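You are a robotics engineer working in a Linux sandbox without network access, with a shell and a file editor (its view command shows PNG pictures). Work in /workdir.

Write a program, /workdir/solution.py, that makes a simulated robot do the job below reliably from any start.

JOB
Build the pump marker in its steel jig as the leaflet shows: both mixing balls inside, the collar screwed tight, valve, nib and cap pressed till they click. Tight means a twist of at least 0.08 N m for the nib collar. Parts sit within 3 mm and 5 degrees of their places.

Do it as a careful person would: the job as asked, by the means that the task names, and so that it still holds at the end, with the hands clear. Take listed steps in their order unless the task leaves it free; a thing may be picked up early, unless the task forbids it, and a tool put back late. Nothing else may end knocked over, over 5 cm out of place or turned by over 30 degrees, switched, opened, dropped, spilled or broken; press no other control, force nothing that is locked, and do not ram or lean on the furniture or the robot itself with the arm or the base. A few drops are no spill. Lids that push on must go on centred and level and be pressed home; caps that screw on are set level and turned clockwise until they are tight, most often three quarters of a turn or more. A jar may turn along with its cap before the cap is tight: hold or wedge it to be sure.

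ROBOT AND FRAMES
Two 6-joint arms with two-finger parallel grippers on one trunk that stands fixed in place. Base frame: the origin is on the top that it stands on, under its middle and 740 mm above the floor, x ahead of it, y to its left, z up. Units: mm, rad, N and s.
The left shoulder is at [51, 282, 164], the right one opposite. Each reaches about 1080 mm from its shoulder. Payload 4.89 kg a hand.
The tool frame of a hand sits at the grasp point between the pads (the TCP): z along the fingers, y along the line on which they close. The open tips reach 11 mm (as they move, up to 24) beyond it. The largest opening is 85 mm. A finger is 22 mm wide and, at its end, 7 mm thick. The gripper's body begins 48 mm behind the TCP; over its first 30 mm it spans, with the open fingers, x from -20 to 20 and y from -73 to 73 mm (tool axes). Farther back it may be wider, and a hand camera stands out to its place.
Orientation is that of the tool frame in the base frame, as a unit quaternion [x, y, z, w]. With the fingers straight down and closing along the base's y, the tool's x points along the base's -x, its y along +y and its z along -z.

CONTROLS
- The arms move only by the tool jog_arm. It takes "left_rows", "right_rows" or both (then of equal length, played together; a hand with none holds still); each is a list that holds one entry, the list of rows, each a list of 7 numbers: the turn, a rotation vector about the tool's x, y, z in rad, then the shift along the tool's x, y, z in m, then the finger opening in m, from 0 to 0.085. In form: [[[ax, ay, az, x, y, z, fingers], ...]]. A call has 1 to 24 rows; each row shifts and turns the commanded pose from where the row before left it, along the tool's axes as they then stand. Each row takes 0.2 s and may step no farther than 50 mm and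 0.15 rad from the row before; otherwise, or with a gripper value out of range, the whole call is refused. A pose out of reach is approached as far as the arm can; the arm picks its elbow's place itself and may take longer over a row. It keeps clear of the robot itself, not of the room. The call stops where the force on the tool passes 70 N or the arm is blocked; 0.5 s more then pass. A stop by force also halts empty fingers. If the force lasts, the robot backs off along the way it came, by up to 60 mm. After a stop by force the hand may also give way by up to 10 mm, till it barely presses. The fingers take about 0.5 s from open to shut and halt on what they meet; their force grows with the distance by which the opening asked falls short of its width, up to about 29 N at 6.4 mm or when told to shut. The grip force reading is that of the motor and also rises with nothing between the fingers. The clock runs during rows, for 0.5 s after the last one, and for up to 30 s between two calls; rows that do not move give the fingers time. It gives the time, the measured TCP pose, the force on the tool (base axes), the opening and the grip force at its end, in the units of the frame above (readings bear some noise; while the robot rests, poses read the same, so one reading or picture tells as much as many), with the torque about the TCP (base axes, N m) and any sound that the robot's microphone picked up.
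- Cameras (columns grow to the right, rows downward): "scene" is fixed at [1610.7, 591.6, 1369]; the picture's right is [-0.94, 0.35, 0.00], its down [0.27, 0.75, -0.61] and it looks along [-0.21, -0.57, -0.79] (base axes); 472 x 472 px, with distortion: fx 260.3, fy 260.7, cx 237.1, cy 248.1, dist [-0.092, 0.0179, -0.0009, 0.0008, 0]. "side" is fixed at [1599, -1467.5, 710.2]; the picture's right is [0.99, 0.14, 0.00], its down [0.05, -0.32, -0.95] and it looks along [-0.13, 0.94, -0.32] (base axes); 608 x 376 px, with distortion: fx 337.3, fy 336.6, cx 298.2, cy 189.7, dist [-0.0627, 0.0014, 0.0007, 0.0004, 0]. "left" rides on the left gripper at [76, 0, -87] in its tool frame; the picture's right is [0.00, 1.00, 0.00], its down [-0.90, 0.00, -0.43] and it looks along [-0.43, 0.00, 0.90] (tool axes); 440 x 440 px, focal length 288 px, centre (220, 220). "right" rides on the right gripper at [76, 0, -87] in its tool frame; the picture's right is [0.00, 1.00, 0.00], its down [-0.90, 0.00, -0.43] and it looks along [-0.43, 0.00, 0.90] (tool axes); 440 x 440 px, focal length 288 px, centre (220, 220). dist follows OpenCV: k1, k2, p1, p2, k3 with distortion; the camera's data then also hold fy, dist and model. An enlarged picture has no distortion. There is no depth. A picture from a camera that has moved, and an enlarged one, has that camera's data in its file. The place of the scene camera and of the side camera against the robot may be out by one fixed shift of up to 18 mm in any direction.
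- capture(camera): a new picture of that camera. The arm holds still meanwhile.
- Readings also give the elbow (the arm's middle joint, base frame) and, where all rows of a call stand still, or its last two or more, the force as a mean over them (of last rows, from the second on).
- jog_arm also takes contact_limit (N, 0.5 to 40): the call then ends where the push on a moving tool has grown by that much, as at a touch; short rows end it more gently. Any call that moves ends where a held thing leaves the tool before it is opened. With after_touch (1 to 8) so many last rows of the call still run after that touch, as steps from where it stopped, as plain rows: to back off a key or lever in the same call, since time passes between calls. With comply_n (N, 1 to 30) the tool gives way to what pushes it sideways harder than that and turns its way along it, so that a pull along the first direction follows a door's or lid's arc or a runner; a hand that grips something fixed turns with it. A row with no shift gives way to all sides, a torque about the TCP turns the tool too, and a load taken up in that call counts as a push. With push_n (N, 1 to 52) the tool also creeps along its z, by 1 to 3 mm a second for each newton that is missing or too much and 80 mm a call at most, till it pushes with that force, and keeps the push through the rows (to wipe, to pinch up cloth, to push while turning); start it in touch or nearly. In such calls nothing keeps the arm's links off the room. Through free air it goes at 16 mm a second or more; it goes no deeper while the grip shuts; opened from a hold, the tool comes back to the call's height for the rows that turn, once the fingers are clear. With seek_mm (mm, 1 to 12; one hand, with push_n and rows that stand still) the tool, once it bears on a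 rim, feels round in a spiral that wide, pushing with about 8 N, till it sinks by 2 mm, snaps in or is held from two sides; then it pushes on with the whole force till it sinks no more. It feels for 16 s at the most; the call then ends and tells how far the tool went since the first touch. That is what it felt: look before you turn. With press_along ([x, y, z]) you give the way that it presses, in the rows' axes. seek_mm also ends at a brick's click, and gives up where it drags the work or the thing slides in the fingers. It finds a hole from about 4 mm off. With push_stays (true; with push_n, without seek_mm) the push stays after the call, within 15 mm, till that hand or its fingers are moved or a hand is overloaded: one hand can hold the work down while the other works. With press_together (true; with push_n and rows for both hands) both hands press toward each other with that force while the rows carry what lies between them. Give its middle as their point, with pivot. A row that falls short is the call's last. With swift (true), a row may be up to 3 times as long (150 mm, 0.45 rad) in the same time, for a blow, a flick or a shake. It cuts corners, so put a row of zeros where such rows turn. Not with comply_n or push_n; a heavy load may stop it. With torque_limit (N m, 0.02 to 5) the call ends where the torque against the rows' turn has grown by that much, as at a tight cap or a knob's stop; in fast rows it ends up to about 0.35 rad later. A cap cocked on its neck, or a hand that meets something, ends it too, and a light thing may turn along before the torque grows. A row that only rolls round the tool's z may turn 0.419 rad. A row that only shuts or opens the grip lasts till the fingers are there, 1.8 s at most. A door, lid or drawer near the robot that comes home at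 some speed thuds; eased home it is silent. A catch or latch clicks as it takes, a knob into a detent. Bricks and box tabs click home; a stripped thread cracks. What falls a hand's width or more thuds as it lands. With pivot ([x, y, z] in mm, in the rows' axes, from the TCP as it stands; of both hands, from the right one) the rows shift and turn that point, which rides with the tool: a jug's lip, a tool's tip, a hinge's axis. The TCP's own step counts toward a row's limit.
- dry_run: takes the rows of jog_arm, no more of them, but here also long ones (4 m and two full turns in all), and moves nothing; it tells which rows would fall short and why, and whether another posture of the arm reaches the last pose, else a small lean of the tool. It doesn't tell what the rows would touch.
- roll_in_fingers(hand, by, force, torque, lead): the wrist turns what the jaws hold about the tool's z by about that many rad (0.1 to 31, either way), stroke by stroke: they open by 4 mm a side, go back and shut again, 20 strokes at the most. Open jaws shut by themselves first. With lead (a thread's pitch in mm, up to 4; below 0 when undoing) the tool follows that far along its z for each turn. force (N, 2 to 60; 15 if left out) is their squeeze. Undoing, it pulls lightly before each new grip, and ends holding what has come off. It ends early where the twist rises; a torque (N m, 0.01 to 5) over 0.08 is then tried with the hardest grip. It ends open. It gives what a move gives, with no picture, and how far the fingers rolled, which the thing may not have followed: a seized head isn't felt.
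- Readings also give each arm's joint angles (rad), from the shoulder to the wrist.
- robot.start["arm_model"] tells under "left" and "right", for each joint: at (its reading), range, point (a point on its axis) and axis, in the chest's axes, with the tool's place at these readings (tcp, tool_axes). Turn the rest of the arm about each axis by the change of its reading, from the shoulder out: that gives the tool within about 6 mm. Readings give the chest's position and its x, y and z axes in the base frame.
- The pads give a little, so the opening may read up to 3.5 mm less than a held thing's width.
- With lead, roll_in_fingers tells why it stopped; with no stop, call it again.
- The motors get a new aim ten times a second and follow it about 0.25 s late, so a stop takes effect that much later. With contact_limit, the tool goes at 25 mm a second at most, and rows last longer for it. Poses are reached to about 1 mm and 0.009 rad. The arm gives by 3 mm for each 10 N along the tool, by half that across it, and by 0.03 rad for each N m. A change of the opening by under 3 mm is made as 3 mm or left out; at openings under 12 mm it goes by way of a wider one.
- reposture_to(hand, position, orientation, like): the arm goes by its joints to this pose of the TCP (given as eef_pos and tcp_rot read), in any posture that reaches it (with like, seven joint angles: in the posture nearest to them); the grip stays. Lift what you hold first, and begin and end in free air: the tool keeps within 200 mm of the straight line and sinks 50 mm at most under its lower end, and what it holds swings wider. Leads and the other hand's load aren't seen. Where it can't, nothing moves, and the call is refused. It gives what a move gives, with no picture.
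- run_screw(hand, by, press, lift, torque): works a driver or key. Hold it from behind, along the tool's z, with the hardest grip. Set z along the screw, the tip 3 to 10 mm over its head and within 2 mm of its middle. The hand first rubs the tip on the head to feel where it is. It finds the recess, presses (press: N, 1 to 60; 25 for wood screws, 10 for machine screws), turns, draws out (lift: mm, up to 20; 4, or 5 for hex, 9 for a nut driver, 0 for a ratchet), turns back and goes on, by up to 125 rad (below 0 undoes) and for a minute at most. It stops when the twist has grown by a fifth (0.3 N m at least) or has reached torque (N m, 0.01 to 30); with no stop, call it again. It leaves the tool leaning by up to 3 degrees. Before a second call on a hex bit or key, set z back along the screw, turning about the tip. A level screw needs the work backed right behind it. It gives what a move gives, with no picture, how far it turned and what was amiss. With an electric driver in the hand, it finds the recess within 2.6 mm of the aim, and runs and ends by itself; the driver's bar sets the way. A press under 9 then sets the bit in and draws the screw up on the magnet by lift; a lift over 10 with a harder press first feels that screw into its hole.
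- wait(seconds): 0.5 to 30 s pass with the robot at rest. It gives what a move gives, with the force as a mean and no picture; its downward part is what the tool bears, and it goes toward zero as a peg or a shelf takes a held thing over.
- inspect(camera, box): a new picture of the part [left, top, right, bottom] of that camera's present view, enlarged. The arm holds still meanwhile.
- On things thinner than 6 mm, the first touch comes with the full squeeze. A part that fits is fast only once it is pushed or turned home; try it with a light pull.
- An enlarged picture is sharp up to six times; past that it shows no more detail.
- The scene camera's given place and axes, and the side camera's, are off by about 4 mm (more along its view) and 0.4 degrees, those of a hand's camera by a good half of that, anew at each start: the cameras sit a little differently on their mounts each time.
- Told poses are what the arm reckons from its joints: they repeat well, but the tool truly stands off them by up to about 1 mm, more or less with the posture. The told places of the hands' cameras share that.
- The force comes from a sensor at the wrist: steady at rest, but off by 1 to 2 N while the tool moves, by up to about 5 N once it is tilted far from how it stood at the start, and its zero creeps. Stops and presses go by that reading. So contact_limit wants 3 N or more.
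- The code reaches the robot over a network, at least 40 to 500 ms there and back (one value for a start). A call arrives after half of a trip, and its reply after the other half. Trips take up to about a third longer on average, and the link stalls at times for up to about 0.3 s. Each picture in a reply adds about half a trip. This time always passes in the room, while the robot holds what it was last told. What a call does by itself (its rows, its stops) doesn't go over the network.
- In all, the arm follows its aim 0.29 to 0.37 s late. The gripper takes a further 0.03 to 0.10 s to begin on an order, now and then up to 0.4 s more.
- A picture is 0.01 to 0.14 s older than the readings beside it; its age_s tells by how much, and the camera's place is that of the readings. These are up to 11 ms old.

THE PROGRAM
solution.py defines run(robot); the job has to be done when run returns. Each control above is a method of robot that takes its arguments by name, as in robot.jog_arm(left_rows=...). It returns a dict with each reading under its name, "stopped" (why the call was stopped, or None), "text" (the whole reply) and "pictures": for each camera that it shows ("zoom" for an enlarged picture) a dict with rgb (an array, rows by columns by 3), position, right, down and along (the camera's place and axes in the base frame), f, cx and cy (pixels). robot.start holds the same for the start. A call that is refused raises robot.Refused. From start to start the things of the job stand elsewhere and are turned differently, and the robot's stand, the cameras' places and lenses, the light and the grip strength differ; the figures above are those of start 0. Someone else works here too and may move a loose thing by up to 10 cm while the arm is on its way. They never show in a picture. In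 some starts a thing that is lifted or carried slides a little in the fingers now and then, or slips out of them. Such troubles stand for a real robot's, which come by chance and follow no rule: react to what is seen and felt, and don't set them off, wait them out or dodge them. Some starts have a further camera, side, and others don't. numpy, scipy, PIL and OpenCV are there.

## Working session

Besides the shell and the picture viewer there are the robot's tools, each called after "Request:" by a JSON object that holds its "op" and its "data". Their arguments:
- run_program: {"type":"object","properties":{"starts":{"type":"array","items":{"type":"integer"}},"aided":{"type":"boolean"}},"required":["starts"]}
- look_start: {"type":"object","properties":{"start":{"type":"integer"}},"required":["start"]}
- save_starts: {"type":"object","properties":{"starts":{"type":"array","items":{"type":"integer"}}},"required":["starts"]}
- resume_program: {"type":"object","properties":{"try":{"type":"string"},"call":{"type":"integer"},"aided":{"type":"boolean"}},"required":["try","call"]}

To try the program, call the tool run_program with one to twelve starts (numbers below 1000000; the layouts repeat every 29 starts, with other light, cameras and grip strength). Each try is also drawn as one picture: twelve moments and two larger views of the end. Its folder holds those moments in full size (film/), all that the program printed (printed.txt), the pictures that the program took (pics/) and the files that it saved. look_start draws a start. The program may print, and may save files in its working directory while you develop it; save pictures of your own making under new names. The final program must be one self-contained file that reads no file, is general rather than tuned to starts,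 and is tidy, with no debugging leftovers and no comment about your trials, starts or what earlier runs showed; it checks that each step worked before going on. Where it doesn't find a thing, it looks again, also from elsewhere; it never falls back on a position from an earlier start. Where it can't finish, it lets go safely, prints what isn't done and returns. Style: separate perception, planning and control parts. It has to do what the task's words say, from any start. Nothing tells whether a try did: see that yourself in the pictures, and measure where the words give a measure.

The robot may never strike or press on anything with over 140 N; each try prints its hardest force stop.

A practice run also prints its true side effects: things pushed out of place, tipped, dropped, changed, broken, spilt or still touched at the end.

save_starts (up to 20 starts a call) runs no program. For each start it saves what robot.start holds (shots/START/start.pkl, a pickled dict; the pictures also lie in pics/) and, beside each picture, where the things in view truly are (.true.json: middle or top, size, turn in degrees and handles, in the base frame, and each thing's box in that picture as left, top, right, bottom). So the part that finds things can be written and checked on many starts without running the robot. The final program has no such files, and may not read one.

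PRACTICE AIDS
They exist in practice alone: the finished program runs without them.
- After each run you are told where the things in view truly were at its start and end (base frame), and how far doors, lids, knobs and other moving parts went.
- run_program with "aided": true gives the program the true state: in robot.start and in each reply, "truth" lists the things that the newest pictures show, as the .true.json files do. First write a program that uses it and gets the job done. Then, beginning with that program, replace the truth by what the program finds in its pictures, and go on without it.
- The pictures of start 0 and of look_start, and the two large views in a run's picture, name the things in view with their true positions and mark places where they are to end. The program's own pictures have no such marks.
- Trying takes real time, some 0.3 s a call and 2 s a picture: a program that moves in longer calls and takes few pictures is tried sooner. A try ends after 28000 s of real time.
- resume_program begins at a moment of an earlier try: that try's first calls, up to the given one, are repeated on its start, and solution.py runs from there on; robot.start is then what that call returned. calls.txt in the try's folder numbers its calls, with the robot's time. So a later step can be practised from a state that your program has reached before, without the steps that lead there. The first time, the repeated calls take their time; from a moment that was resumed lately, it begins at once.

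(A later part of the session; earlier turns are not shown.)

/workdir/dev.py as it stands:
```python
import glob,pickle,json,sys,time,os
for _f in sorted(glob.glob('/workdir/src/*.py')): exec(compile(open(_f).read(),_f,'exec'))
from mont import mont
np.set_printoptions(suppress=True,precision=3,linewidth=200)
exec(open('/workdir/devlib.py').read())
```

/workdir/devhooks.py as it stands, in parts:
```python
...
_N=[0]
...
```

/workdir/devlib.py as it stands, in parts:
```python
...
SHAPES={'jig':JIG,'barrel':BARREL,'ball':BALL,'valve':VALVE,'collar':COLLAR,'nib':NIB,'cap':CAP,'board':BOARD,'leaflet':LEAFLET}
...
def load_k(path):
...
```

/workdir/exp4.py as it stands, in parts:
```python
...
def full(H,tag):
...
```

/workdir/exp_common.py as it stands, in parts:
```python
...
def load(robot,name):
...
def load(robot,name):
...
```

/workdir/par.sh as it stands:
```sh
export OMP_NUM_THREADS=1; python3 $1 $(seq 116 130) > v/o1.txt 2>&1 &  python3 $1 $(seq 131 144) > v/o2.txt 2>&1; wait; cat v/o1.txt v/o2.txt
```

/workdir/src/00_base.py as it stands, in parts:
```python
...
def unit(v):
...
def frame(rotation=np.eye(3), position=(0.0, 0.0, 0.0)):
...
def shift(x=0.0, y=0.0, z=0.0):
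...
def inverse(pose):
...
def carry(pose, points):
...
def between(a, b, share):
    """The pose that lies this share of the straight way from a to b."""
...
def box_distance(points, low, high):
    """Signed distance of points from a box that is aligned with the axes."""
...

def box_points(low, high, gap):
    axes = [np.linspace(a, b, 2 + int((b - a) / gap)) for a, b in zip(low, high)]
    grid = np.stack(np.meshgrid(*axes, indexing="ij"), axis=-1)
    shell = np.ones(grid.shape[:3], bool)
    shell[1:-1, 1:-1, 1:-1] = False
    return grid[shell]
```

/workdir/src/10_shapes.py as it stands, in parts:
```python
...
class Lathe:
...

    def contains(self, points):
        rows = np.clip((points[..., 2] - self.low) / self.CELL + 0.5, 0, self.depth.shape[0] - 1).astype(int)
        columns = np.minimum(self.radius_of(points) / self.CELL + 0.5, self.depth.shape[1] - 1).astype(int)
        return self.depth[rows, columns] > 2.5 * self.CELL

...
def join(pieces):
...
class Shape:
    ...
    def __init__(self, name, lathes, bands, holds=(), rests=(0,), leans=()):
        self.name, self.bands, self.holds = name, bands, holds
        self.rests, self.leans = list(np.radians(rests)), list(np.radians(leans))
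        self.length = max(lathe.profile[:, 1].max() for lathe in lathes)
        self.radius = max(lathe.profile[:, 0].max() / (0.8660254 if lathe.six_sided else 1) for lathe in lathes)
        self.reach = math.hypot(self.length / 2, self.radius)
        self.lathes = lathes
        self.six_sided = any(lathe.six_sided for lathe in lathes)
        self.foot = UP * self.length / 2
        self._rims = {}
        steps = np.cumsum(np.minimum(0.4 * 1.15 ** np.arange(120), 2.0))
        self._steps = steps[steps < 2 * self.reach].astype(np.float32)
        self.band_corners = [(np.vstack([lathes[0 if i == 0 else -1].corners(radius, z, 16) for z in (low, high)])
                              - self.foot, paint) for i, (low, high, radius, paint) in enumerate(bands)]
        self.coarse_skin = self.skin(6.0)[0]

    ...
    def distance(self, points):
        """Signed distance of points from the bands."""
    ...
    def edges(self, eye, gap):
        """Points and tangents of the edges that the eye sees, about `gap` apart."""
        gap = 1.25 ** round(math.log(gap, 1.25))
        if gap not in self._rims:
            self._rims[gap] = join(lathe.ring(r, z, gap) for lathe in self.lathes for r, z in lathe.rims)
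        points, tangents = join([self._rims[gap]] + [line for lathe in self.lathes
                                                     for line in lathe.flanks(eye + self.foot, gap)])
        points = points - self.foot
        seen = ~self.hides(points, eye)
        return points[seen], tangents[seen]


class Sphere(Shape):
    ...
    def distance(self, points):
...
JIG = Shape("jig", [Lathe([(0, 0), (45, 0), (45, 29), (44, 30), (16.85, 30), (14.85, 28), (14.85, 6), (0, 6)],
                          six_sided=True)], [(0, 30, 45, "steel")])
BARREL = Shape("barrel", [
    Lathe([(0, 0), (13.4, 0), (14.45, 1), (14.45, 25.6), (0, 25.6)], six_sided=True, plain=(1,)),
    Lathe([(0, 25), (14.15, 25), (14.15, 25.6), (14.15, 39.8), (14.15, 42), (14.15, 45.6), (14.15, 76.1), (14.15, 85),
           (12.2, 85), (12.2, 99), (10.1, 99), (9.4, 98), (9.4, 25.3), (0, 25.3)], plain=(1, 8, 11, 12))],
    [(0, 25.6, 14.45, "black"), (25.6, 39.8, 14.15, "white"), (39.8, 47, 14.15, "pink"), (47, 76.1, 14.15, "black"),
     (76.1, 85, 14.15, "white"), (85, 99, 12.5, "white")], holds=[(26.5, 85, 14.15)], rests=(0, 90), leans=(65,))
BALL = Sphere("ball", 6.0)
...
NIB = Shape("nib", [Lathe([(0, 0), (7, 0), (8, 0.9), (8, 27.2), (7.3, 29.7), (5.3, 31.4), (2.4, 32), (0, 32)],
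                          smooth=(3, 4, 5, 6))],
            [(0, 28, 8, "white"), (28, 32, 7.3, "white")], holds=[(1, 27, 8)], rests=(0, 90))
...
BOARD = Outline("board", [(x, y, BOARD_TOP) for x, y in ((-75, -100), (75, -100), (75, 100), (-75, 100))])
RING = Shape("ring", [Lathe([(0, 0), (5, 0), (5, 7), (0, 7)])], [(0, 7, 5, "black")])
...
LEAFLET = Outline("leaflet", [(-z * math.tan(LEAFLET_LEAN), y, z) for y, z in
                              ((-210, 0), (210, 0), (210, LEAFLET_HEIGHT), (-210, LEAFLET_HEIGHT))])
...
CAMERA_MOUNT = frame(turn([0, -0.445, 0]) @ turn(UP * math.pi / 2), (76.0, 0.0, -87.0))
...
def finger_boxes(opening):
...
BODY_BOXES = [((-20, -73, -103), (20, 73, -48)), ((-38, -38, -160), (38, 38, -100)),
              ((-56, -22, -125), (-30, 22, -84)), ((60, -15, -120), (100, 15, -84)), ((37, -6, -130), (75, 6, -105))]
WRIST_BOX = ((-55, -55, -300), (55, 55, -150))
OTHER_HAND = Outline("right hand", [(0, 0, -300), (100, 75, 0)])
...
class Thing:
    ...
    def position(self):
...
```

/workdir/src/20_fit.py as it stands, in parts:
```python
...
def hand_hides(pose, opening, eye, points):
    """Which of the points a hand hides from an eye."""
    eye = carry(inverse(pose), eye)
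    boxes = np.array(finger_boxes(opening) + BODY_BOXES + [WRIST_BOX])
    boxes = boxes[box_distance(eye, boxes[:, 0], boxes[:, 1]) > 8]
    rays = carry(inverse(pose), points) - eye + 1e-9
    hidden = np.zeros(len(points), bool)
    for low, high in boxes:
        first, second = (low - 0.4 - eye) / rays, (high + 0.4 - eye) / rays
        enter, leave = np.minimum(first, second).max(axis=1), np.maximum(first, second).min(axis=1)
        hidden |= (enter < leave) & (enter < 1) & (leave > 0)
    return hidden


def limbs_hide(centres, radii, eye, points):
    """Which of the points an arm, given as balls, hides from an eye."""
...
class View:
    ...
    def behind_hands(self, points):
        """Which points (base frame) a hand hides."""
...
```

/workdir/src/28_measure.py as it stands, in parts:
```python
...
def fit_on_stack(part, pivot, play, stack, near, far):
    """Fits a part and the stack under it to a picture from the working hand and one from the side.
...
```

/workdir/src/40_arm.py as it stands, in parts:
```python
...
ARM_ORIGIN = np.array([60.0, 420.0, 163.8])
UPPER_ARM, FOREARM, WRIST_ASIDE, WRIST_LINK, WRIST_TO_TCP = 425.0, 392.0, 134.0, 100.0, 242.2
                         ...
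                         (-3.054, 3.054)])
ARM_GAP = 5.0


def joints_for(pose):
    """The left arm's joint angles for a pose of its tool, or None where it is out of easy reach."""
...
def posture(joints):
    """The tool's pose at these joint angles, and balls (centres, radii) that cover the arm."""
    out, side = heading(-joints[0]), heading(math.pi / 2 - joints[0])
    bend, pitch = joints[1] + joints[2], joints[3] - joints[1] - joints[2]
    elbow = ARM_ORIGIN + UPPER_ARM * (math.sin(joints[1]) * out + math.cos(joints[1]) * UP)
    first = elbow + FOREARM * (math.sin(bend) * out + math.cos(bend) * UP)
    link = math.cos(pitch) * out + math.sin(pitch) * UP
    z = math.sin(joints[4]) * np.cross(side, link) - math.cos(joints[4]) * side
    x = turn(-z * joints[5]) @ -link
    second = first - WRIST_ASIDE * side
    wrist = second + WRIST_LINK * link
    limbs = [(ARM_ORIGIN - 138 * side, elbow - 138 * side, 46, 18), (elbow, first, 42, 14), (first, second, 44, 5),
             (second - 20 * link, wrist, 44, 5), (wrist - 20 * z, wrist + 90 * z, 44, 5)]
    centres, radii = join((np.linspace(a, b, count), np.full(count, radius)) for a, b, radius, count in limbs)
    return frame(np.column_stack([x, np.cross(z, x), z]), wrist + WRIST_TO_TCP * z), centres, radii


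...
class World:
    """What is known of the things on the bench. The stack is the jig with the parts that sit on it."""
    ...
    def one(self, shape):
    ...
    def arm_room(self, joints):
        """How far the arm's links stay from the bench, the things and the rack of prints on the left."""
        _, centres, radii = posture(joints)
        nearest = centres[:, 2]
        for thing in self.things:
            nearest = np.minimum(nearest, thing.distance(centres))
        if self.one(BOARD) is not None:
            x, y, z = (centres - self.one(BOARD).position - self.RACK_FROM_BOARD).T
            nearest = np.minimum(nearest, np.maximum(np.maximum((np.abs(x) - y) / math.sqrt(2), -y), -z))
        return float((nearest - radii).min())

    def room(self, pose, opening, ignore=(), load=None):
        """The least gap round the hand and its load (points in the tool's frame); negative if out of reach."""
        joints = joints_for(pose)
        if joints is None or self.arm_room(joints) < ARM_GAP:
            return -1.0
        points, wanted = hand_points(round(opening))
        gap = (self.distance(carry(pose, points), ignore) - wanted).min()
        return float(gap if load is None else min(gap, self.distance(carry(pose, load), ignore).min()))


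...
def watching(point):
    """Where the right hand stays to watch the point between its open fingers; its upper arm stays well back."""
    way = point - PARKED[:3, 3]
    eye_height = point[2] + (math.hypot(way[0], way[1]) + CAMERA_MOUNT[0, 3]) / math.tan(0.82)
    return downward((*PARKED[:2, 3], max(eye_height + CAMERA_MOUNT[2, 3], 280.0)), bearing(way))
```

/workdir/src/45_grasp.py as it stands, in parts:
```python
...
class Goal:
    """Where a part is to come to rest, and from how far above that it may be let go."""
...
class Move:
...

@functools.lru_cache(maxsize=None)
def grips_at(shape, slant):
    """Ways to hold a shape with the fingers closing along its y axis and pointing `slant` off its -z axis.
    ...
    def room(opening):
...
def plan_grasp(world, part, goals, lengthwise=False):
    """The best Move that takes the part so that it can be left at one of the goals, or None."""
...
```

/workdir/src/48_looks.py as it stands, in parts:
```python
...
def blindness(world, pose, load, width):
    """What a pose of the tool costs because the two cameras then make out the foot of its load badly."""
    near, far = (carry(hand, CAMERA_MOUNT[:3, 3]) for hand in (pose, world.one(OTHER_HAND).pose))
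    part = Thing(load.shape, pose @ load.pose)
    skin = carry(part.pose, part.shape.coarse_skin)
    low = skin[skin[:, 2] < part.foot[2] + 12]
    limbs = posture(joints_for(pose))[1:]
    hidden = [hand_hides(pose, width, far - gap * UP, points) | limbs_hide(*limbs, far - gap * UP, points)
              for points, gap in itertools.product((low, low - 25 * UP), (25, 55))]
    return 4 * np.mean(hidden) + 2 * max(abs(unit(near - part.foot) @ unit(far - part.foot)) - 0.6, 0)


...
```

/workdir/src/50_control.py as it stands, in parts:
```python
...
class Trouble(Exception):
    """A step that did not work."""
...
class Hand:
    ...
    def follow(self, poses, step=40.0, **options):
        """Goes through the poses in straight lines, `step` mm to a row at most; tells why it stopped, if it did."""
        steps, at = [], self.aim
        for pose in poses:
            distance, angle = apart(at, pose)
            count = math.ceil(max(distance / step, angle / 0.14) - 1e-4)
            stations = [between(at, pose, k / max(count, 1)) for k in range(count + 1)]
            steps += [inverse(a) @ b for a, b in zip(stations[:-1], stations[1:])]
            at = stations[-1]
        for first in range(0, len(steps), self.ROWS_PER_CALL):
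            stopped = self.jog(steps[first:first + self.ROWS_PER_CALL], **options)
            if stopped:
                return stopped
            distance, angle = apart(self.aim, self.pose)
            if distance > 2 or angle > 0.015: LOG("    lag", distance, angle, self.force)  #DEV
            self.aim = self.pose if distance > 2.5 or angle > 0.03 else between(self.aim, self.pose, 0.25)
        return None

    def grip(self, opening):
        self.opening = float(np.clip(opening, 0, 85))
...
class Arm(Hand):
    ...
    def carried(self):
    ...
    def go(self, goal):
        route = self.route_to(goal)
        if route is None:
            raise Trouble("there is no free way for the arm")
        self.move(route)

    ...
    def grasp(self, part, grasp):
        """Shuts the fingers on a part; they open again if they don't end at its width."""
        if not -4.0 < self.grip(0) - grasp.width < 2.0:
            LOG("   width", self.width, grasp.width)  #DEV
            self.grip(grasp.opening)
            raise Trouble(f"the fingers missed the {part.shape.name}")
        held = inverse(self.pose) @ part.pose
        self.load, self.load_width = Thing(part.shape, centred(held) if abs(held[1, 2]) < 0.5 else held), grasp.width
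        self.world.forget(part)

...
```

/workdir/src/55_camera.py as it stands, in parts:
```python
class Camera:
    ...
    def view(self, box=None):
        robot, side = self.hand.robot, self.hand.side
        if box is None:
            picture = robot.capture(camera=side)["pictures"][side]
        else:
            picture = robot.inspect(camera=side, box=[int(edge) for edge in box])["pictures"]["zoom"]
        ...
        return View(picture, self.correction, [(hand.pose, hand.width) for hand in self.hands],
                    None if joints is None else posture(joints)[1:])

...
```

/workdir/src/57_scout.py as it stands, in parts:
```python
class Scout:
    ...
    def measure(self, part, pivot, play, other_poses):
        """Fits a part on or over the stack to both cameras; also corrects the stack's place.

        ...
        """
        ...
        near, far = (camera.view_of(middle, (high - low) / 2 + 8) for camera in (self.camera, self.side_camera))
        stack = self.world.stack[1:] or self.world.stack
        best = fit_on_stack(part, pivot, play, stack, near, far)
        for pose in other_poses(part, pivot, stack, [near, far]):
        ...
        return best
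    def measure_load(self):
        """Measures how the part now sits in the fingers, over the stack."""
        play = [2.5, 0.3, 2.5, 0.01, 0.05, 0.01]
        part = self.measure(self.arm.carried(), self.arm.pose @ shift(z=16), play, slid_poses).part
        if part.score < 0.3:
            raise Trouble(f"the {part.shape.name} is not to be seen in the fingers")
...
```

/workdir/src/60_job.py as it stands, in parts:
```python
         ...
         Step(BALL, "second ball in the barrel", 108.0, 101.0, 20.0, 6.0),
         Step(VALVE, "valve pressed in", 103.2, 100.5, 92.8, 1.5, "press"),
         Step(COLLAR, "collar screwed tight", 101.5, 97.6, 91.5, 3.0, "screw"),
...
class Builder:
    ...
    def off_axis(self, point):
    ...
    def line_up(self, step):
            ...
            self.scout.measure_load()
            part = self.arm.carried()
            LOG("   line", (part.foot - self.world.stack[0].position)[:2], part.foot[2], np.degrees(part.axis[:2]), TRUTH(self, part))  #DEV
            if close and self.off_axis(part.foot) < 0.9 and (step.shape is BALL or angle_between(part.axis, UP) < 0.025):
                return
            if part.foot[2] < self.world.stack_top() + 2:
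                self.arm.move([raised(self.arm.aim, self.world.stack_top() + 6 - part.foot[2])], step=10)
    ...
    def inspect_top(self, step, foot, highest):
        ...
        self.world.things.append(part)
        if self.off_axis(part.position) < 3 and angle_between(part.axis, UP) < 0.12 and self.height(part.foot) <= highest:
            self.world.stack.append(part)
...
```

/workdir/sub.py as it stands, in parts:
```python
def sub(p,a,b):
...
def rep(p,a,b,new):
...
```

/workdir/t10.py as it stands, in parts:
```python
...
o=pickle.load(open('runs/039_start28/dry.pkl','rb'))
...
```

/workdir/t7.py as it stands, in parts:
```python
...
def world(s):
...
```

View /workdir/v/a.png

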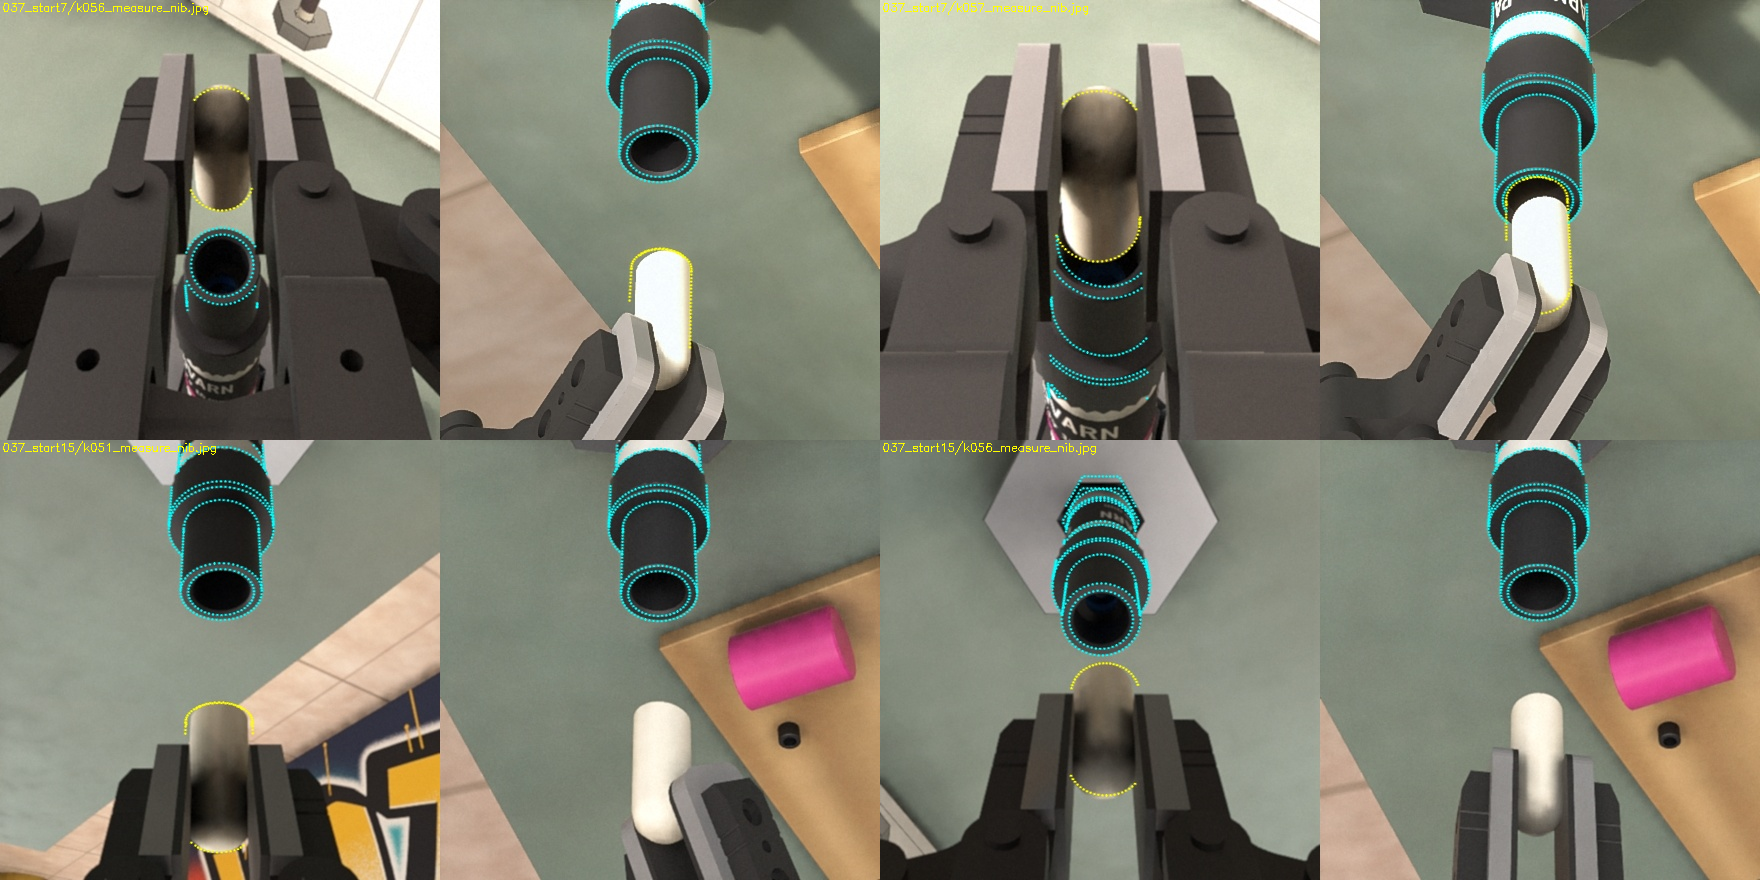

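```bash
cd /workdir && cat > t12.py <<'E'
exec(open('dev.py').read())
import glob
for f in sorted(glob.glob('runs/03[678]_start*/k*_measure_*.jpg')):
    (near,far),things=load_k(f.split('_measure')[0]+'.pkl'); p=things[0]
    pts=carry(p.pose,p.shape.coarse_skin)
    if far.limbs is None: continue
    h=limbs_hide(*far.limbs,far.eye,pts)
    c,r=far.limbs; rays=unit(pts-far.eye); o=c-far.eye; al=o@rays.T; be=np.sqrt(np.maximum((o**2).sum(1,keepdims=True)-al**2,0))
    be=np.where((al>0)&(al<np.linalg.norm(pts-far.eye,axis=1)),be,999)
    if h.mean()>0.3: print(f,round(h.mean(),2),'ball',np.median(be,axis=1).argmin(),round(np.median(be,axis=1).min()),round(hand_hides(*far.hands[0],far.eye,pts).mean(),2))
E
python3 t12.py | tee v/o1.txt | head -60; python3 - <<'E'
import cv2,numpy as np
L=[l.split() for l in open('/workdir/v/o1.txt')]; ims=[]
for l in L[::max(1,len(L)//24)][:24]:
    im=cv2.resize(cv2.imread('/workdir/'+l[0])[:,440:],(220,220)); cv2.putText(im,' '.join(l[3:5]),(3,14),0,.5,(0,255,255),1); ims.append(im)
while len(ims)%8: ims.append(ims[0]*0)
cv2.imwrite('/workdir/v/a.png',np.vstack([np.hstack(ims[k:k+8]) for k in range(0,len(ims),8)]))
E
```

```text
runs/038_start28/k005_measure_barrel.jpg 1.0 ball 31 23 0.51
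runs/038_start28/k006_measure_barrel.jpg 1.0 ball 31 14 0.47
```

View /workdir/v/a.png

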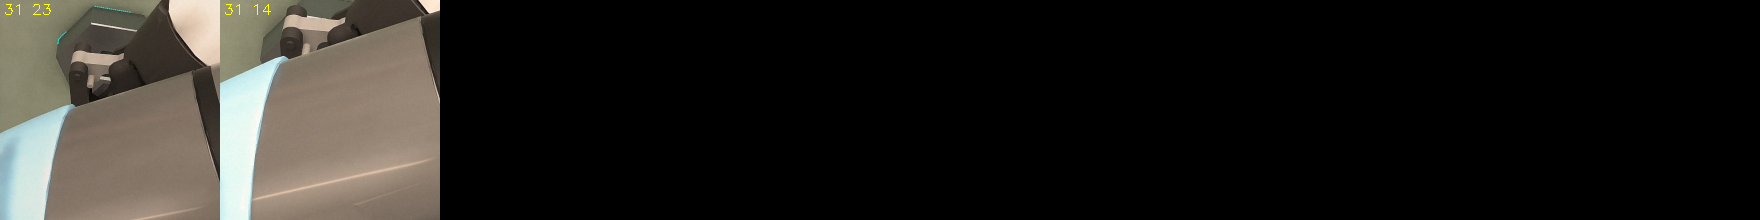

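```bash
cd /workdir && cat > t12.py <<'E'
exec(open('dev.py').read())
for f in ('runs/037_start15/k051.pkl','runs/037_start15/k056.pkl'):
    (near,far),things=load_k(f); p=things[0]
    pts=carry(p.pose,p.shape.coarse_skin)
    print(far.limbs is None,[hand_hides(*h,far.eye,pts).mean() for h in far.hands],[h[1] for h in far.hands], far.behind_hands(pts).mean())
    pose,op=far.hands[1]; print(carry(inverse(pose),far.eye),carry(inverse(pose),p.position))
    eye=carry(inverse(pose),far.eye); rays=carry(inverse(pose),pts)-eye
    for low,high in np.array(finger_boxes(op)+BODY_BOXES+[WRIST_BOX]):
        a,b=(low-.4-eye)/rays,(high+.4-eye)/rays; en,le=np.minimum(a,b).max(1),np.maximum(a,b).min(1)
        h=((en<le)&(en<1)&(le>0)).mean()
        if h: print(low,high,h,box_distance(eye,low,high))
E
python3 t12.py
```

```text
False [np.float64(0.328125), np.float64(1.0)] [13.3, 85.3] 1.0
[ 71.32   -0.539 -89.071] [-224.696    0.855  122.852]
[ -20.  -73. -103.] [ 20.  73. -48.] 1.0 51.319754583911674
[  60.  -15. -120.] [100.  15. -84.] 1.0 -5.070585421064607
False [np.float64(0.34375), np.float64(1.0)] [13.6, 85.3] 1.0
[ 71.544  -0.852 -89.42 ] [-223.77    -0.419  125.775]
[ -20.  -73. -103.] [ 20.  73. -48.] 1.0 51.54434148659729
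[  60.  -15. -120.] [100.  15. -84.] 1.0 -5.419834244028948
```

```bash
cd /workdir && python3 - <<'E'
import cv2,numpy as np,math
im=cv2.resize(cv2.imread('shots/15/pics/000_right.png'),None,fx=2,fy=2,interpolation=cv2.INTER_CUBIC)
for a in (0.8,0.9,0.95,1.0,1.05):
    v=int(2*(220+288*math.tan(a-0.445))); cv2.line(im,(380,v),(410,v),(0,255,255),1); cv2.putText(im,str(a),(340,v+4),0,.4,(0,255,255),1)
cv2.imwrite('v/a.png',im[400:])
E
```

```text
(no output)
```

View /workdir/v/a.png

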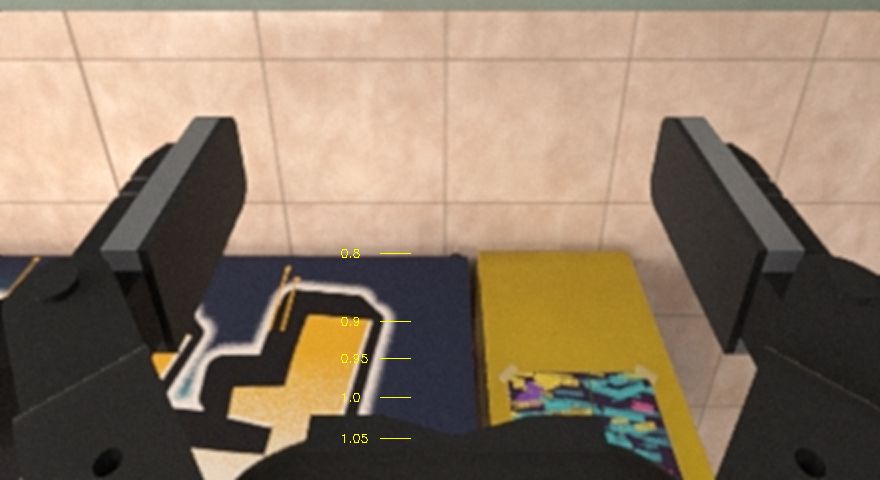

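```bash
cd /workdir && cat sub.py; grep -h "  top " runs/03[678]_start*/log.txt | python3 -c "
import sys,re,ast,numpy as np
R={}
for l in sys.stdin:
    m=re.findall(r'\[[^\]\(]*\]',l); f=ast.literal_eval(m[0]); a=ast.literal_eval(m[1]); R.setdefault(l.split()[1],[]).append((round(np.hypot(*f[:2]),1),f[2],round(np.hypot(*a),1)))
for k,v in R.items(): print(k,len(v),sorted(v)[-4:],sorted(x[1] for x in v)[-8:],sorted(x[2] for x in v)[-3:])
"
python3 - <<'E'
from sub import *
sub('10','''        self._rims = {}
''','''        self.warp = np.eye(3)
        self._rims = {}
''')
sub('10','''    def contains(self, points):
        return np.any([lathe''','''    def squeezed(self, across, width):
        """The shape as the fingers hold it if it is soft: narrowed to this width along the direction `across`."""
        other = copy.copy(self)
        other.warp = np.eye(3) - (1 - width / (2 * self.radius)) * np.outer(across, across)
        return other

    def contains(self, points):
        return np.any([lathe''')
sub('10','''        gap = 1.25 ** round(math.log(gap, 1.25))
''','''        gap, eye = 1.25 ** round(math.log(gap, 1.25)), np.linalg.solve(self.warp, eye)
''')
sub('10','''        return points[seen], tangents[seen]
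''','''        return points[seen] @ self.warp, tangents[seen] @ self.warp
''')
sub('20','''    """Which of the points a hand hides from an eye."""
    eye = carry(inverse(pose), eye)
    boxes = np.array(finger_boxes(opening) + BODY_BOXES + [WRIST_BOX])
    boxes = boxes[box_distance(eye, boxes[:, 0], boxes[:, 1]) > 8]
''','''    """Which of the points a hand hides from an eye. Its body is rounder than the boxes that hold it."""
    eye = carry(inverse(pose), eye)
    outwards = np.array([[-1.0], [1.0]])
    boxes = np.vstack([finger_boxes(opening) + 0.4 * outwards, BODY_BOXES + [WRIST_BOX] - 3.0 * outwards])
    boxes = boxes[box_distance(eye, boxes[:, 0], boxes[:, 1]) > 11]
''')
sub('20','''(low - 0.4 - eye) / rays, (high + 0.4 - eye) / rays''','''(low - eye) / rays, (high - eye) / rays''')
sub('20','''BODY_BOXES + [WRIST_BOX] - 3.0 * outwards''','''np.array(BODY_BOXES + [WRIST_BOX]) - 3.0 * outwards''')
sub('57','''        stack = self.world.stack[1:] or self.world.stack
''','''        stack = self.world.stack
''')
sub('57','''        play = [2.5, 0.3, 2.5, 0.01, 0.05, 0.01]
        part = self.measure(self.arm.carried(), self.arm.pose @ shift(z=16), play, slid_poses).part
''','''        part = self.arm.carried()
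        if part.shape is NIB:
            part.shape = NIB.squeezed(self.arm.load.pose[1, :3], self.arm.width + 0.2)
        part = self.measure(part, self.arm.pose @ shift(z=16), [2.5, 0.3, 2.5, 0.01, 0.05, 0.01], slid_poses).part
''')
E
cat > t12.py <<'E'
exec(open('dev.py').read())
import re,ast,glob,sys
LOG=lambda *a:None
half=int(sys.argv[1])
for d in sorted(glob.glob('runs/03[678]_start*'))[half::2]:
    out=[]
    for f in sorted(glob.glob(d+'/k*_measure_nib.jpg')):
        views,things=load_k(f.split('_measure')[0]+'.pkl')
        hand,w=views[0].hands[0]
        if w>17: continue
        part,stack=things[0],things[1:]
        stack=[Thing(JIG,stack[0].pose@shift(z=-40.5))]+stack
        row=[]
        for sh in (NIB,NIB.squeezed((inverse(hand)@part.pose)[1,:3],w+.2)):
            m=fit_on_stack(Thing(sh,part.pose),hand@shift(z=16),[2.5, 0.3, 2.5, 0.01, 0.05, 0.01],stack,*views)
            row.append('%.2f/%d'%(m.part.score,m.evidence))
        out.append('>'.join(row))
    print(d[5:],w,*out[:4])
E
(python3 t12.py 0 & python3 t12.py 1; wait) 2>&1 | tail -32
```

```text
def sub(p,a,b):
    import glob
    p=glob.glob('/workdir/src/%s*'%p)[0]
    s=open(p).read(); assert s.count(a)>=1,(p,a); open(p,'w').write(s.replace(a,b))
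def rep(p,a,b,new):
    import glob
    p=glob.glob('/workdir/src/%s*'%p)[0]
    s=open(p).read(); i=s.index(a); j=s.index(b,i) if b else len(s); open(p,'w').write(s[:i]+new+s[j:])
barrel 29 [(np.float64(0.5), 5.87, np.float64(0.2)), (np.float64(0.5), 5.88, np.float64(0.3)), (np.float64(0.5), 5.91, np.float64(0.2)), (np.float64(0.5), 5.98, np.float64(0.3))] [6.07, 6.12, 6.12, 6.19, 6.19, 6.26, 6.31, 6.53] [np.float64(0.3), np.float64(0.3), np.float64(0.3)]
valve 37 [(np.float64(0.2), 103.74, np.float64(2.0)), (np.float64(0.3), 101.26, np.float64(0.6)), (np.float64(0.3), 103.6, np.float64(6.0)), (np.float64(0.3), 103.68, np.float64(6.0))] [103.56, 103.56, 103.6, 103.61, 103.66, 103.67, 103.68, 103.74] [np.float64(2.0), np.float64(6.0), np.float64(6.0)]
collar 54 [(np.float64(0.2), 91.84, np.float64(0.2)), (np.float64(0.2), 97.54, np.float64(0.3)), (np.float64(0.2), 97.72, np.float64(0.1)), (np.float64(0.3), 97.75, np.float64(0.4))] [97.68, 97.69, 97.69, 97.7, 97.72, 97.75, 97.8, 97.96] [np.float64(0.4), np.float64(0.5), np.float64(0.5)]
nib 26 [(np.float64(0.5), 121.43, np.float64(1.1)), (np.float64(0.5), 121.92, np.float64(0.6)), (np.float64(0.5), 122.31, np.float64(0.2)), (np.float64(0.6), 122.29, np.float64(0.2))] [122.29, 122.31, 122.31, 122.32, 122.42, 122.45, 122.6, 123.88] [np.float64(1.0), np.float64(1.1), np.float64(2.0)]
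cap 25 [(np.float64(0.4), 112.41, np.float64(0.1)), (np.float64(0.4), 112.53, np.float64(0.2)), (np.float64(0.5), 112.19, np.float64(0.3)), (np.float64(0.5), 112.3, np.float64(0.1))] [112.3, 112.41, 112.42, 112.46, 112.51, 112.53, 112.53, 112.58] [np.float64(0.2), np.float64(0.3), np.float64(0.3)]
036_start0 45.2 0.45/26>0.70/68 0.52/30>0.75/72
036_start2 45.1 0.56/37>0.73/70 0.63/43>0.78/78 0.58/38>0.79/79 0.59/39>0.79/78
036_start4 45.1 0.44/19>0.75/74 0.48/26>0.78/79 0.49/26>0.78/79
037_start10 44.9 0.46/20>0.76/75 0.49/29>0.79/78 0.50/30>0.76/75
037_start12 44.8 0.45/24>0.67/61 0.56/34>0.82/78 0.56/35>0.77/77
037_start14 45.2 0.57/40>0.74/74 0.67/49>0.81/83 0.65/49>0.81/83 0.64/47>0.82/85
037_start16 44.9 0.42/18>0.61/50 0.46/22>0.66/61 0.46/23>0.68/58 0.49/24>0.65/57
037_start6 45.3 0.43/27>0.72/83 0.42/25>0.69/77 0.41/24>0.68/75 0.43/26>0.69/76
037_start8 45.1 0.41/23>0.71/80 0.46/30>0.73/80 0.44/26>0.70/76
038_start18 45.1 0.43/19>0.65/56 0.46/23>0.61/59
038_start20 45.1 0.63/45>0.78/74 0.63/45>0.83/85
038_start22 45.1 0.42/17>0.70/67 0.47/22>0.71/65 0.48/26>0.70/67
038_start24 45.1
038_start26 45.2 0.39/17>0.72/66 0.48/26>0.79/72 0.47/25>0.78/74 0.49/26>0.80/77
038_start28 45.2
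036_start1 45.2 0.46/9>0.59/21 0.48/10>0.70/29
036_start3 45.3 0.54/35>0.78/77 0.61/40>0.84/87
036_start5 45.1 0.48/34>0.69/75 0.55/45>0.73/82
037_start11 45.2 0.45/22>0.74/73 0.50/29>0.78/80 0.46/25>0.77/76
037_start13 44.8 0.45/25>0.72/73 0.52/31>0.80/82
037_start15 45.2 0.38/16>0.72/69 0.29/3>0.67/51 0.43/18>0.75/62 0.43/19>0.75/62
037_start17 45.6 0.63/38>0.66/51 0.69/44>0.78/64 0.70/45>0.78/64 0.70/45>0.79/66
037_start7 45.1 0.38/14>0.67/63 0.46/25>0.42/25 0.33/8>0.76/68 0.37/14>0.48/34
037_start9 45.2 0.40/23>0.72/86 0.45/30>0.80/96
038_start19 45.3 0.46/35>0.74/89 0.45/31>0.77/92
038_start21 45.2 0.45/22>0.66/54 0.45/20>0.74/62
038_start23 45.2 0.42/18>0.64/60 0.46/27>0.49/36 0.46/21>0.75/74 0.50/25>0.76/71
038_start25 45.2
038_start27 45.2 0.48/33>0.76/85 0.47/32>0.76/84
```

```bash
cd /workdir && grep -H "  lag" runs/03[678]_start*/log.txt | grep -v start28 | sort -k3 -n -r | head -8; grep -n "posture(" src/*.py devlib.py t*.py | cut -c1-150
python3 - <<'E'
from sub import *
sub('00','''def box_points(''','''def segment_distance(points, a, b):
    share = np.clip((points - a) @ (b - a) / ((b - a) @ (b - a)), 0, 1)
    return np.linalg.norm(points - a - np.outer(share, b - a), axis=-1)


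def box_points(''')
sub('40','''    """The tool's pose at these joint angles, and balls (centres, radii) that cover the arm."""''','''    """The tool's pose at these joint angles, and the arm's links from the upper arm on, as (end, end, radius)."""''')
rep('40','''    limbs = [(ARM_ORIGIN - 138''','''@functools.lru_cache(maxsize=None)
def hand_points''','''    links = [(ARM_ORIGIN - 138 * side, elbow - 138 * side, 46), (elbow, first, 42), (first, second, 44),
             (second - 20 * link, wrist, 44), (wrist - 20 * z, wrist + 90 * z, 44)]
    return frame(np.column_stack([x, np.cross(z, x), z]), wrist + WRIST_TO_TCP * z), links


def balls_along(links):
    """Centres and radii of balls that cover the links."""
    return join((centres, np.full(len(centres), radius)) for a, b, radius in links
                for centres in [np.linspace(a, b, 2 + int(np.linalg.norm(b - a) / 28))])


def self_room(pose, links):
    """How much farther than the robot insists on the hand stays from its own arm's foot, shoulder and long links."""
    (shoulder, upper_end, _), (elbow, fore_end, _) = links[:2]
    zones = [(ARM_ORIGIN * [1, 1, 0], ARM_ORIGIN, 87), (ARM_ORIGIN, shoulder, 85), (shoulder, upper_end, 85),
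             (elbow, fore_end, 57)]
    hull = carry(pose, HAND_HULL)
    return min(segment_distance(hull, a, b).min() - radius for a, b, radius in zones)


''')
sub('40','''ARM_GAP = 5.0
''','''ARM_GAP = 5.0
HAND_HULL = np.concatenate([box_points(low, high, 40.0) for low, high in finger_boxes(85) + BODY_BOXES])
''')
sub('40','''        """How far the arm's links stay from the bench, the things and the rack of prints on the left."""
        _, centres, radii = posture(joints)
''','''        """How far the arm's links stay from the bench, the things, its own hand and the rack of prints on the left."""
        pose, links = posture(joints)
        centres, radii = balls_along(links)
''')
sub('40','''        return float((nearest - radii).min())''','''        return float(min((nearest - radii).min(), self_room(pose, links)))''')
sub('40','''        """The least gap round the hand and its load (points in the tool's frame); negative if out of reach."""
        joints = joints_for(pose)
        if joints is None or self.arm_room(joints) < ARM_GAP:
            return -1.0
''','''        """The least gap round the hand and its load (points in the tool's frame); negative if the arm lacks room."""
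        joints = joints_for(pose)
        spare = -math.inf if joints is None else self.arm_room(joints) - ARM_GAP
        if spare < 0:
            return spare
''')
sub('48','posture(joints_for(pose))[1:]','balls_along(posture(joints_for(pose))[1])')
sub('55','posture(joints)[1:])','balls_along(posture(joints)[1]))')
sub('40','''    eye_height = point[2] + (math.hypot(way[0], way[1]) + CAMERA_MOUNT[0, 3]) / math.tan(0.82)''','''    eye_height = point[2] + (math.hypot(way[0], way[1]) + CAMERA_MOUNT[0, 3]) / math.tan(0.8)''')
sub('50','''            self.aim = self.pose if distance > 2.5 or angle > 0.03 else between(self.aim, self.pose, 0.25)
''','''            self.aim = self.pose if distance > 2.5 or angle > 0.03 else between(self.aim, self.pose, 0.25)
            if distance > 10 or angle > 0.1:
                return "it fell short of its goal"
''')
sub('50','''        if not -4.0 < self.grip(0) - grasp.width < 2.0:''','''        if not -max(4.0, 0.22 * grasp.width) < self.grip(0) - grasp.width < 2.0:''')
sub('50','''        if route is None:
            raise Trouble("there is no free way''','''        if route is None:
            DUMP("route", self.world, self.aim, goal, self.width)  #DEV
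            raise Trouble("there is no free way''')
sub('60','''"valve pressed in", 103.2,''','''"valve pressed in", 104.4,''')
sub('60','''self.off_axis(part.position) < 3 and''','''self.off_axis(part.foot) < 1.8 and''')
E
cat >> devhooks.py <<'E'
def DUMP(name,world,*data):
    _N[0]+=1
    pickle.dump(([(t.shape.name,t.pose,t.score,t in world.stack) for t in world.things],data),open('w%03d_%s.pkl'%(_N[0],name),'wb'))
    LOG('      w%03d'%_N[0])
E
cat >> devlib.py <<'E'
def load_w(path):
    T,data=pickle.load(open(path,'rb')); w=World(); S=dict(SHAPES,**{s.name:s for s in (BOARD,LEAFLET,OTHER_HAND,RING,JIG)})
    for n,p,sc,st in T:
        w.things.append(Thing(S[n],p,sc))
        if st: w.stack.append(w.things[-1])
    w.stack.sort(key=lambda t:t.position[2])
    return w,data
def DUMP(*a): pass
E
cat t7.py; sed -n 1,18p devlib.py
```

```text
runs/037_start9/log.txt:    lag 3.02 0.0 [-1.3, -2.3, 2.0]
runs/037_start17/log.txt:    lag 2.78 0.01 [-0.1, 0.2, 3.7]
runs/037_start9/log.txt:    lag 2.5 0.0 [0.3, 0.4, 1.4]
runs/038_start27/log.txt:    lag 2.34 0.0 [1.5, -0.6, 1.2]
runs/036_start1/log.txt:    lag 2.29 0.01 [-1.0, -0.2, -0.1]
runs/037_start15/log.txt:    lag 2.25 0.0 [-0.5, 0.9, 3.4]
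runs/037_start11/log.txt:    lag 2.21 0.0 [-0.3, 0.3, 2.3]
runs/036_start2/log.txt:    lag 2.21 0.01 [-0.6, -0.5, -0.4]
src/40_arm.py:35:def posture(joints):
src/40_arm.py:114:        _, centres, radii = posture(joints)
src/40_arm.py:139:    return [posture(first + (last - first) * k / count)[0] for k in range(1, count)] + [goal]
src/48_looks.py:32:    limbs = posture(joints_for(pose))[1:]
src/55_camera.py:20:                    None if joints is None else posture(joints)[1:])
t10.py:7:    j=joints_for(p); _,c,r=posture(j)
exec(open('dev.py').read())
cv2.setNumThreads(1); SHAPES['ring']=RING
STEPS=[(BARREL,6,8),(BALL,101,6),(BALL,101,6),(VALVE,100.5,1.5),(COLLAR,97.6,3),(NIB,122,3),(CAP,111.5,8)]
FINAL={BARREL:6,VALVE:92.8,COLLAR:91.5,NIB:120.8,CAP:110.5}
def world(s):
    W=World(); W.things=[Thing(SHAPES[n],p) for n,p in pickle.load(open('v/f%d.pkl'%s,'rb'))]
    if s==125: W.things.append(Thing(BALL,shift(246,184,6)))
    if s==144: W.things.append(Thing(BALL,shift(191,232,6)))
    for t in W.things:
        if isinstance(t.shape,Shape) and t.shape is not RING:
            sk=carry(t.pose,t.shape.skin(1.5)[0]); t.pose=raised(t.pose,np.clip((ground_level(W.one(BOARD),sk)-sk[:,2]).max(),-2,2))

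    W.things.append(Thing(OTHER_HAND,watching(W.one(JIG).position+UP*110))); return W
if __name__=='__main__':
  for s in [int(a) for a in sys.argv[1:]]:
    W=world(s); jig=W.one(JIG); out=str(s); t0=time.time()
    for S,foot,early in STEPS:
        part=W.one(S); goal=Goal(jig.pose@shift(z=foot+S.length/2-15),early)
        m=plan_grasp(W,part,[goal])
        for k in range(3):
            if m is not None or S is BALL: break
            t1=time.time(); rg=plan_regrasp(W,part,[goal])
            if rg is None: break
            r=plan_release(W,S,inverse(rg[0].pose)@part.pose,rg[0].width,[rg[1]],[part]); part.pose=rg[1].pose
            out+=' |RE %.0f/%.0f t%.0f az%.0f %s %.0fs'%(math.degrees(angle_between(rg[0].pose[:3,2],-UP)),math.degrees(angle_between(r.pose[:3,2],-UP)),math.degrees(angle_between(part.axis,UP)),math.degrees(bearing(part.axis)),(part.position-W.one(BOARD).position).round(),time.time()-t1)
            m=plan_grasp(W,part,[goal])
        if m is None: out+=' |%s NONE t%.0f %s'%(S.name[:3],math.degrees(angle_between(part.axis,UP)),part.position.round())
        else:
            r=plan_release(W,S,inverse(m.pose)@part.pose,m.width,[goal],[part])
            out+=' |%s %.0f/%.0f'%(S.name[:3],math.degrees(angle_between(m.pose[:3,2],-UP)),math.degrees(angle_between(r.pose[:3,2],-UP)))
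        W.things.remove(part)
        if S is not BALL: W.things.append(Thing(S,jig.pose@shift(z=FINAL[S]+S.length/2-15)))
    print(out,'%.0fs'%(time.time()-t0),flush=True)

import pickle,time
SHAPES={'jig':JIG,'barrel':BARREL,'ball':BALL,'valve':VALVE,'collar':COLLAR,'nib':NIB,'cap':CAP,'board':BOARD,'leaflet':LEAFLET}
def shape_of(t): return SHAPES.get(t['name'].split()[-1])
def draw(view,shape,pose,hidden=(),im=None,col=(255,255,0)):
    im=view.rgb.copy() if im is None else im
    _,px,_=Sight(view,shape,hidden).outline(inverse(view.pose)@pose,max(0.8,3*(inverse(view.pose)@pose)[2,3]/view.f))
    for u in px: cv2.circle(im,(int(u[0]*16),int(u[1]*16)),10,col,-1,cv2.LINE_AA,4)
    return im
def LOG(*a):
    with open('log.txt','a') as f: print(*[np.round(x,2).tolist() if isinstance(x,(np.ndarray,float,np.floating)) else x for x in a],file=f)
def load_data(start):
    import glob
    L,data,T=pickle.load(open(sorted(glob.glob('/workdir/runs/*_start%d/data.pkl'%start))[-1],'rb')); out=[]
    for tag,png,told,f,c,hands in data:
        v=View(dict(rgb=cv2.imdecode(png,1),right=told[:3,0],down=told[:3,1],along=told[:3,2],position=told[:3,3],f=f,cx=c[0]+.5,cy=c[1]+.5),hands=hands)
        out.append((tag,v))
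    return L,out
```

```bash
cd /workdir && bash par.sh t7.py | cut -c1-220; cat > t13.py <<'E'
exec(open('t7.py').read().split("if __name__")[0])
import sys
s=int(sys.argv[1]); W=world(s); jig=W.one(JIG); W.things=[t for t in W.things if t.shape in (JIG,BOARD,LEAFLET,OTHER_HAND)]+[Thing(BARREL,jig.pose@shift(z=40.5))]
goal=Goal(jig.pose@shift(z=92),6); print(s,W.one(LEAFLET).position,W.one(BOARD).position)
for x in range(640,99,-45):
    row=''
    for y in range(600,-401,-40):
        b=Thing(BALL,shift(x,y,6))
        if W.distance(b.position[None])[0]<5.9: row+='#'; continue
        row+='.' if plan_grasp(W,b,[goal]) else 'X'
    print(x,row,flush=True)
E
export OMP_NUM_THREADS=1; timeout 400 python3 t13.py 144 > v/o1.txt & timeout 400 python3 t13.py 116 > v/o2.txt; wait; cat v/o1.txt v/o2.txt
```

```text
116 |bar 0/0 |bal 0/0 |bal 0/0 |val 0/0 |col 55/45 |nib 0/90 |cap 30/60 33s
117 |bar 0/0 |bal 0/0 |bal 0/0 |val 0/0 |col 39/60 |nib 16/75 |cap 45/45 29s
118 |bar 7/75 |bal 0/0 |bal 0/0 |RE 13/31 t74 az0 [ 105. -165.   12.] 7s |val 29/45 |col 24/75 |nib 0/90 |cap 16/75 35s
119 |bar 0/0 |bal 15/15 |bal 0/0 |val 0/0 |col 25/75 |nib 20/90 |cap 30/60 26s
120 |RE 15/15 t90 az0 [  90. -165.   14.] 5s |bar 30/60 |bal 0/0 |bal 0/0 |RE 43/1 t74 az0 [ 90. 165.  12.] 4s |val 59/15 |col 17/90 |nib 0/90 |cap 15/75 40s
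121 |bar 22/75 |bal 0/0 |bal 0/0 |val 0/0 |col 40/60 |RE 0/0 t90 az0 [ 90. 165.   8.] 6s |nib 60/30 |cap 37/75 36s
122 |bar 0/0 |bal 0/0 |bal 0/0 |val 0/0 |col 39/60 |nib 60/30 |cap 21/75 29s
123 |bar 0/0 |bal 0/0 |bal 15/15 |val 0/0 |col 33/75 |nib 43/30 |cap 45/45 34s
124 |RE 1/1 t90 az0 [ 30. 165.  14.] 4s |bar 45/45 |bal 0/0 |bal 0/0 |val 15/15 |col 39/60 |RE 17/30 t90 az0 [ 30. 165.   8.] 6s |nib 60/30 |cap 15/75 41s
125 |bar 0/0 |bal 0/0 |bal 0/0 |RE 60/46 t74 az-90 [ 105. -180.   12.] 18s |val 29/45 |col 38/45 |nib 0/90 |cap 15/75 46s
126 |bar 46/45 |bal 0/0 |bal 0/0 |val 0/0 |col 28/75 |nib 0/90 |cap 45/45 29s
127 |bar 0/0 |bal 0/0 |bal 0/0 |val 0/0 |col 40/60 |nib 0/90 |RE 3/15 t90 az0 [ 15. 165.  15.] 6s |cap 60/30 36s
128 |bar 0/0 |bal 0/0 |bal 0/0 |val 0/0 |col 40/60 |nib 1/90 |cap 34/45 27s
129 |bar 34/60 |bal 0/0 |bal 0/0 |val 0/0 |col 24/75 |nib 0/90 |cap 15/75 27s
130 |bar 0/0 |bal 0/0 |bal 0/0 |val 0/0 |col 25/75 |nib 0/90 |cap 11/90 28s
131 |bar 0/0 |bal 0/0 |bal 0/0 |val 59/15 |col 25/75 |nib 59/30 |cap 30/60 30s
132 |bar 0/0 |bal 0/0 |bal 0/0 |val 0/0 |col 23/90 |nib 0/90 |cap 59/30 26s
133 |bar 0/0 |bal 0/0 |bal 0/0 |val 0/0 |col 40/60 |nib 15/75 |cap 60/30 28s
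134 |RE 1/0 t90 az0 [ 30. 165.  14.] 4s |bar 60/30 |bal 0/0 |bal 0/0 |val 0/0 |col 29/75 |nib 15/75 |cap 33/60 34s
135 |bar 0/0 |bal 0/0 |bal 0/0 |val 0/0 |col 29/75 |nib 60/30 |cap 30/60 30s
136 |bar 0/0 |bal 0/0 |bal 0/0 |val 0/0 |col 40/60 |nib 0/90 |cap 33/45 32s
137 |bar 0/0 |bal 0/0 |bal 0/0 |val 0/0 |col 25/75 |nib 47/15 |cap 45/45 38s
138 |bar 21/75 |bal 0/0 |bal 0/0 |val 0/0 |col 39/60 |nib 0/90 |cap 15/75 21s
139 |bar 0/0 |bal 0/0 |bal 0/0 |val 0/0 |col 39/60 |nib 10/60 |cap 30/60 35s
140 |bar 0/0 |bal 0/0 |bal 15/15 |val 0/0 |col 24/75 |RE 1/28 t90 az-45 [ 30. 165.   8.] 21s |nib 15/75 |cap 45/45 51s
141 |bar 31/60 |bal 15/15 |bal 0/0 |val 0/0 |col 40/60 |nib 1/90 |cap 16/75 32s
142 |bar 0/0 |bal 0/0 |bal 0/0 |val 0/0 |col 23/60 |nib 15/75 |cap 30/60 32s
143 |bar 0/0 |bal 0/0 |bal 60/60 |val 0/0 |RE 3/20 t100 az0 [ 105. -150.   15.] 9s |col 25/75 |nib 60/30 |cap 15/75 38s
144 |bar 5/60 |bal 0/0 |bal NONE t0 [191. 232.   6.] |val 0/0 |RE 16/5 t100 az0 [  90. -165.   15.] 11s |col 25/75 |nib 0/90 |cap 15/15 44s
Still running in the background as job /tmp/bash_jobs.1000/25c7bceedfd7 (pid 8137).
```

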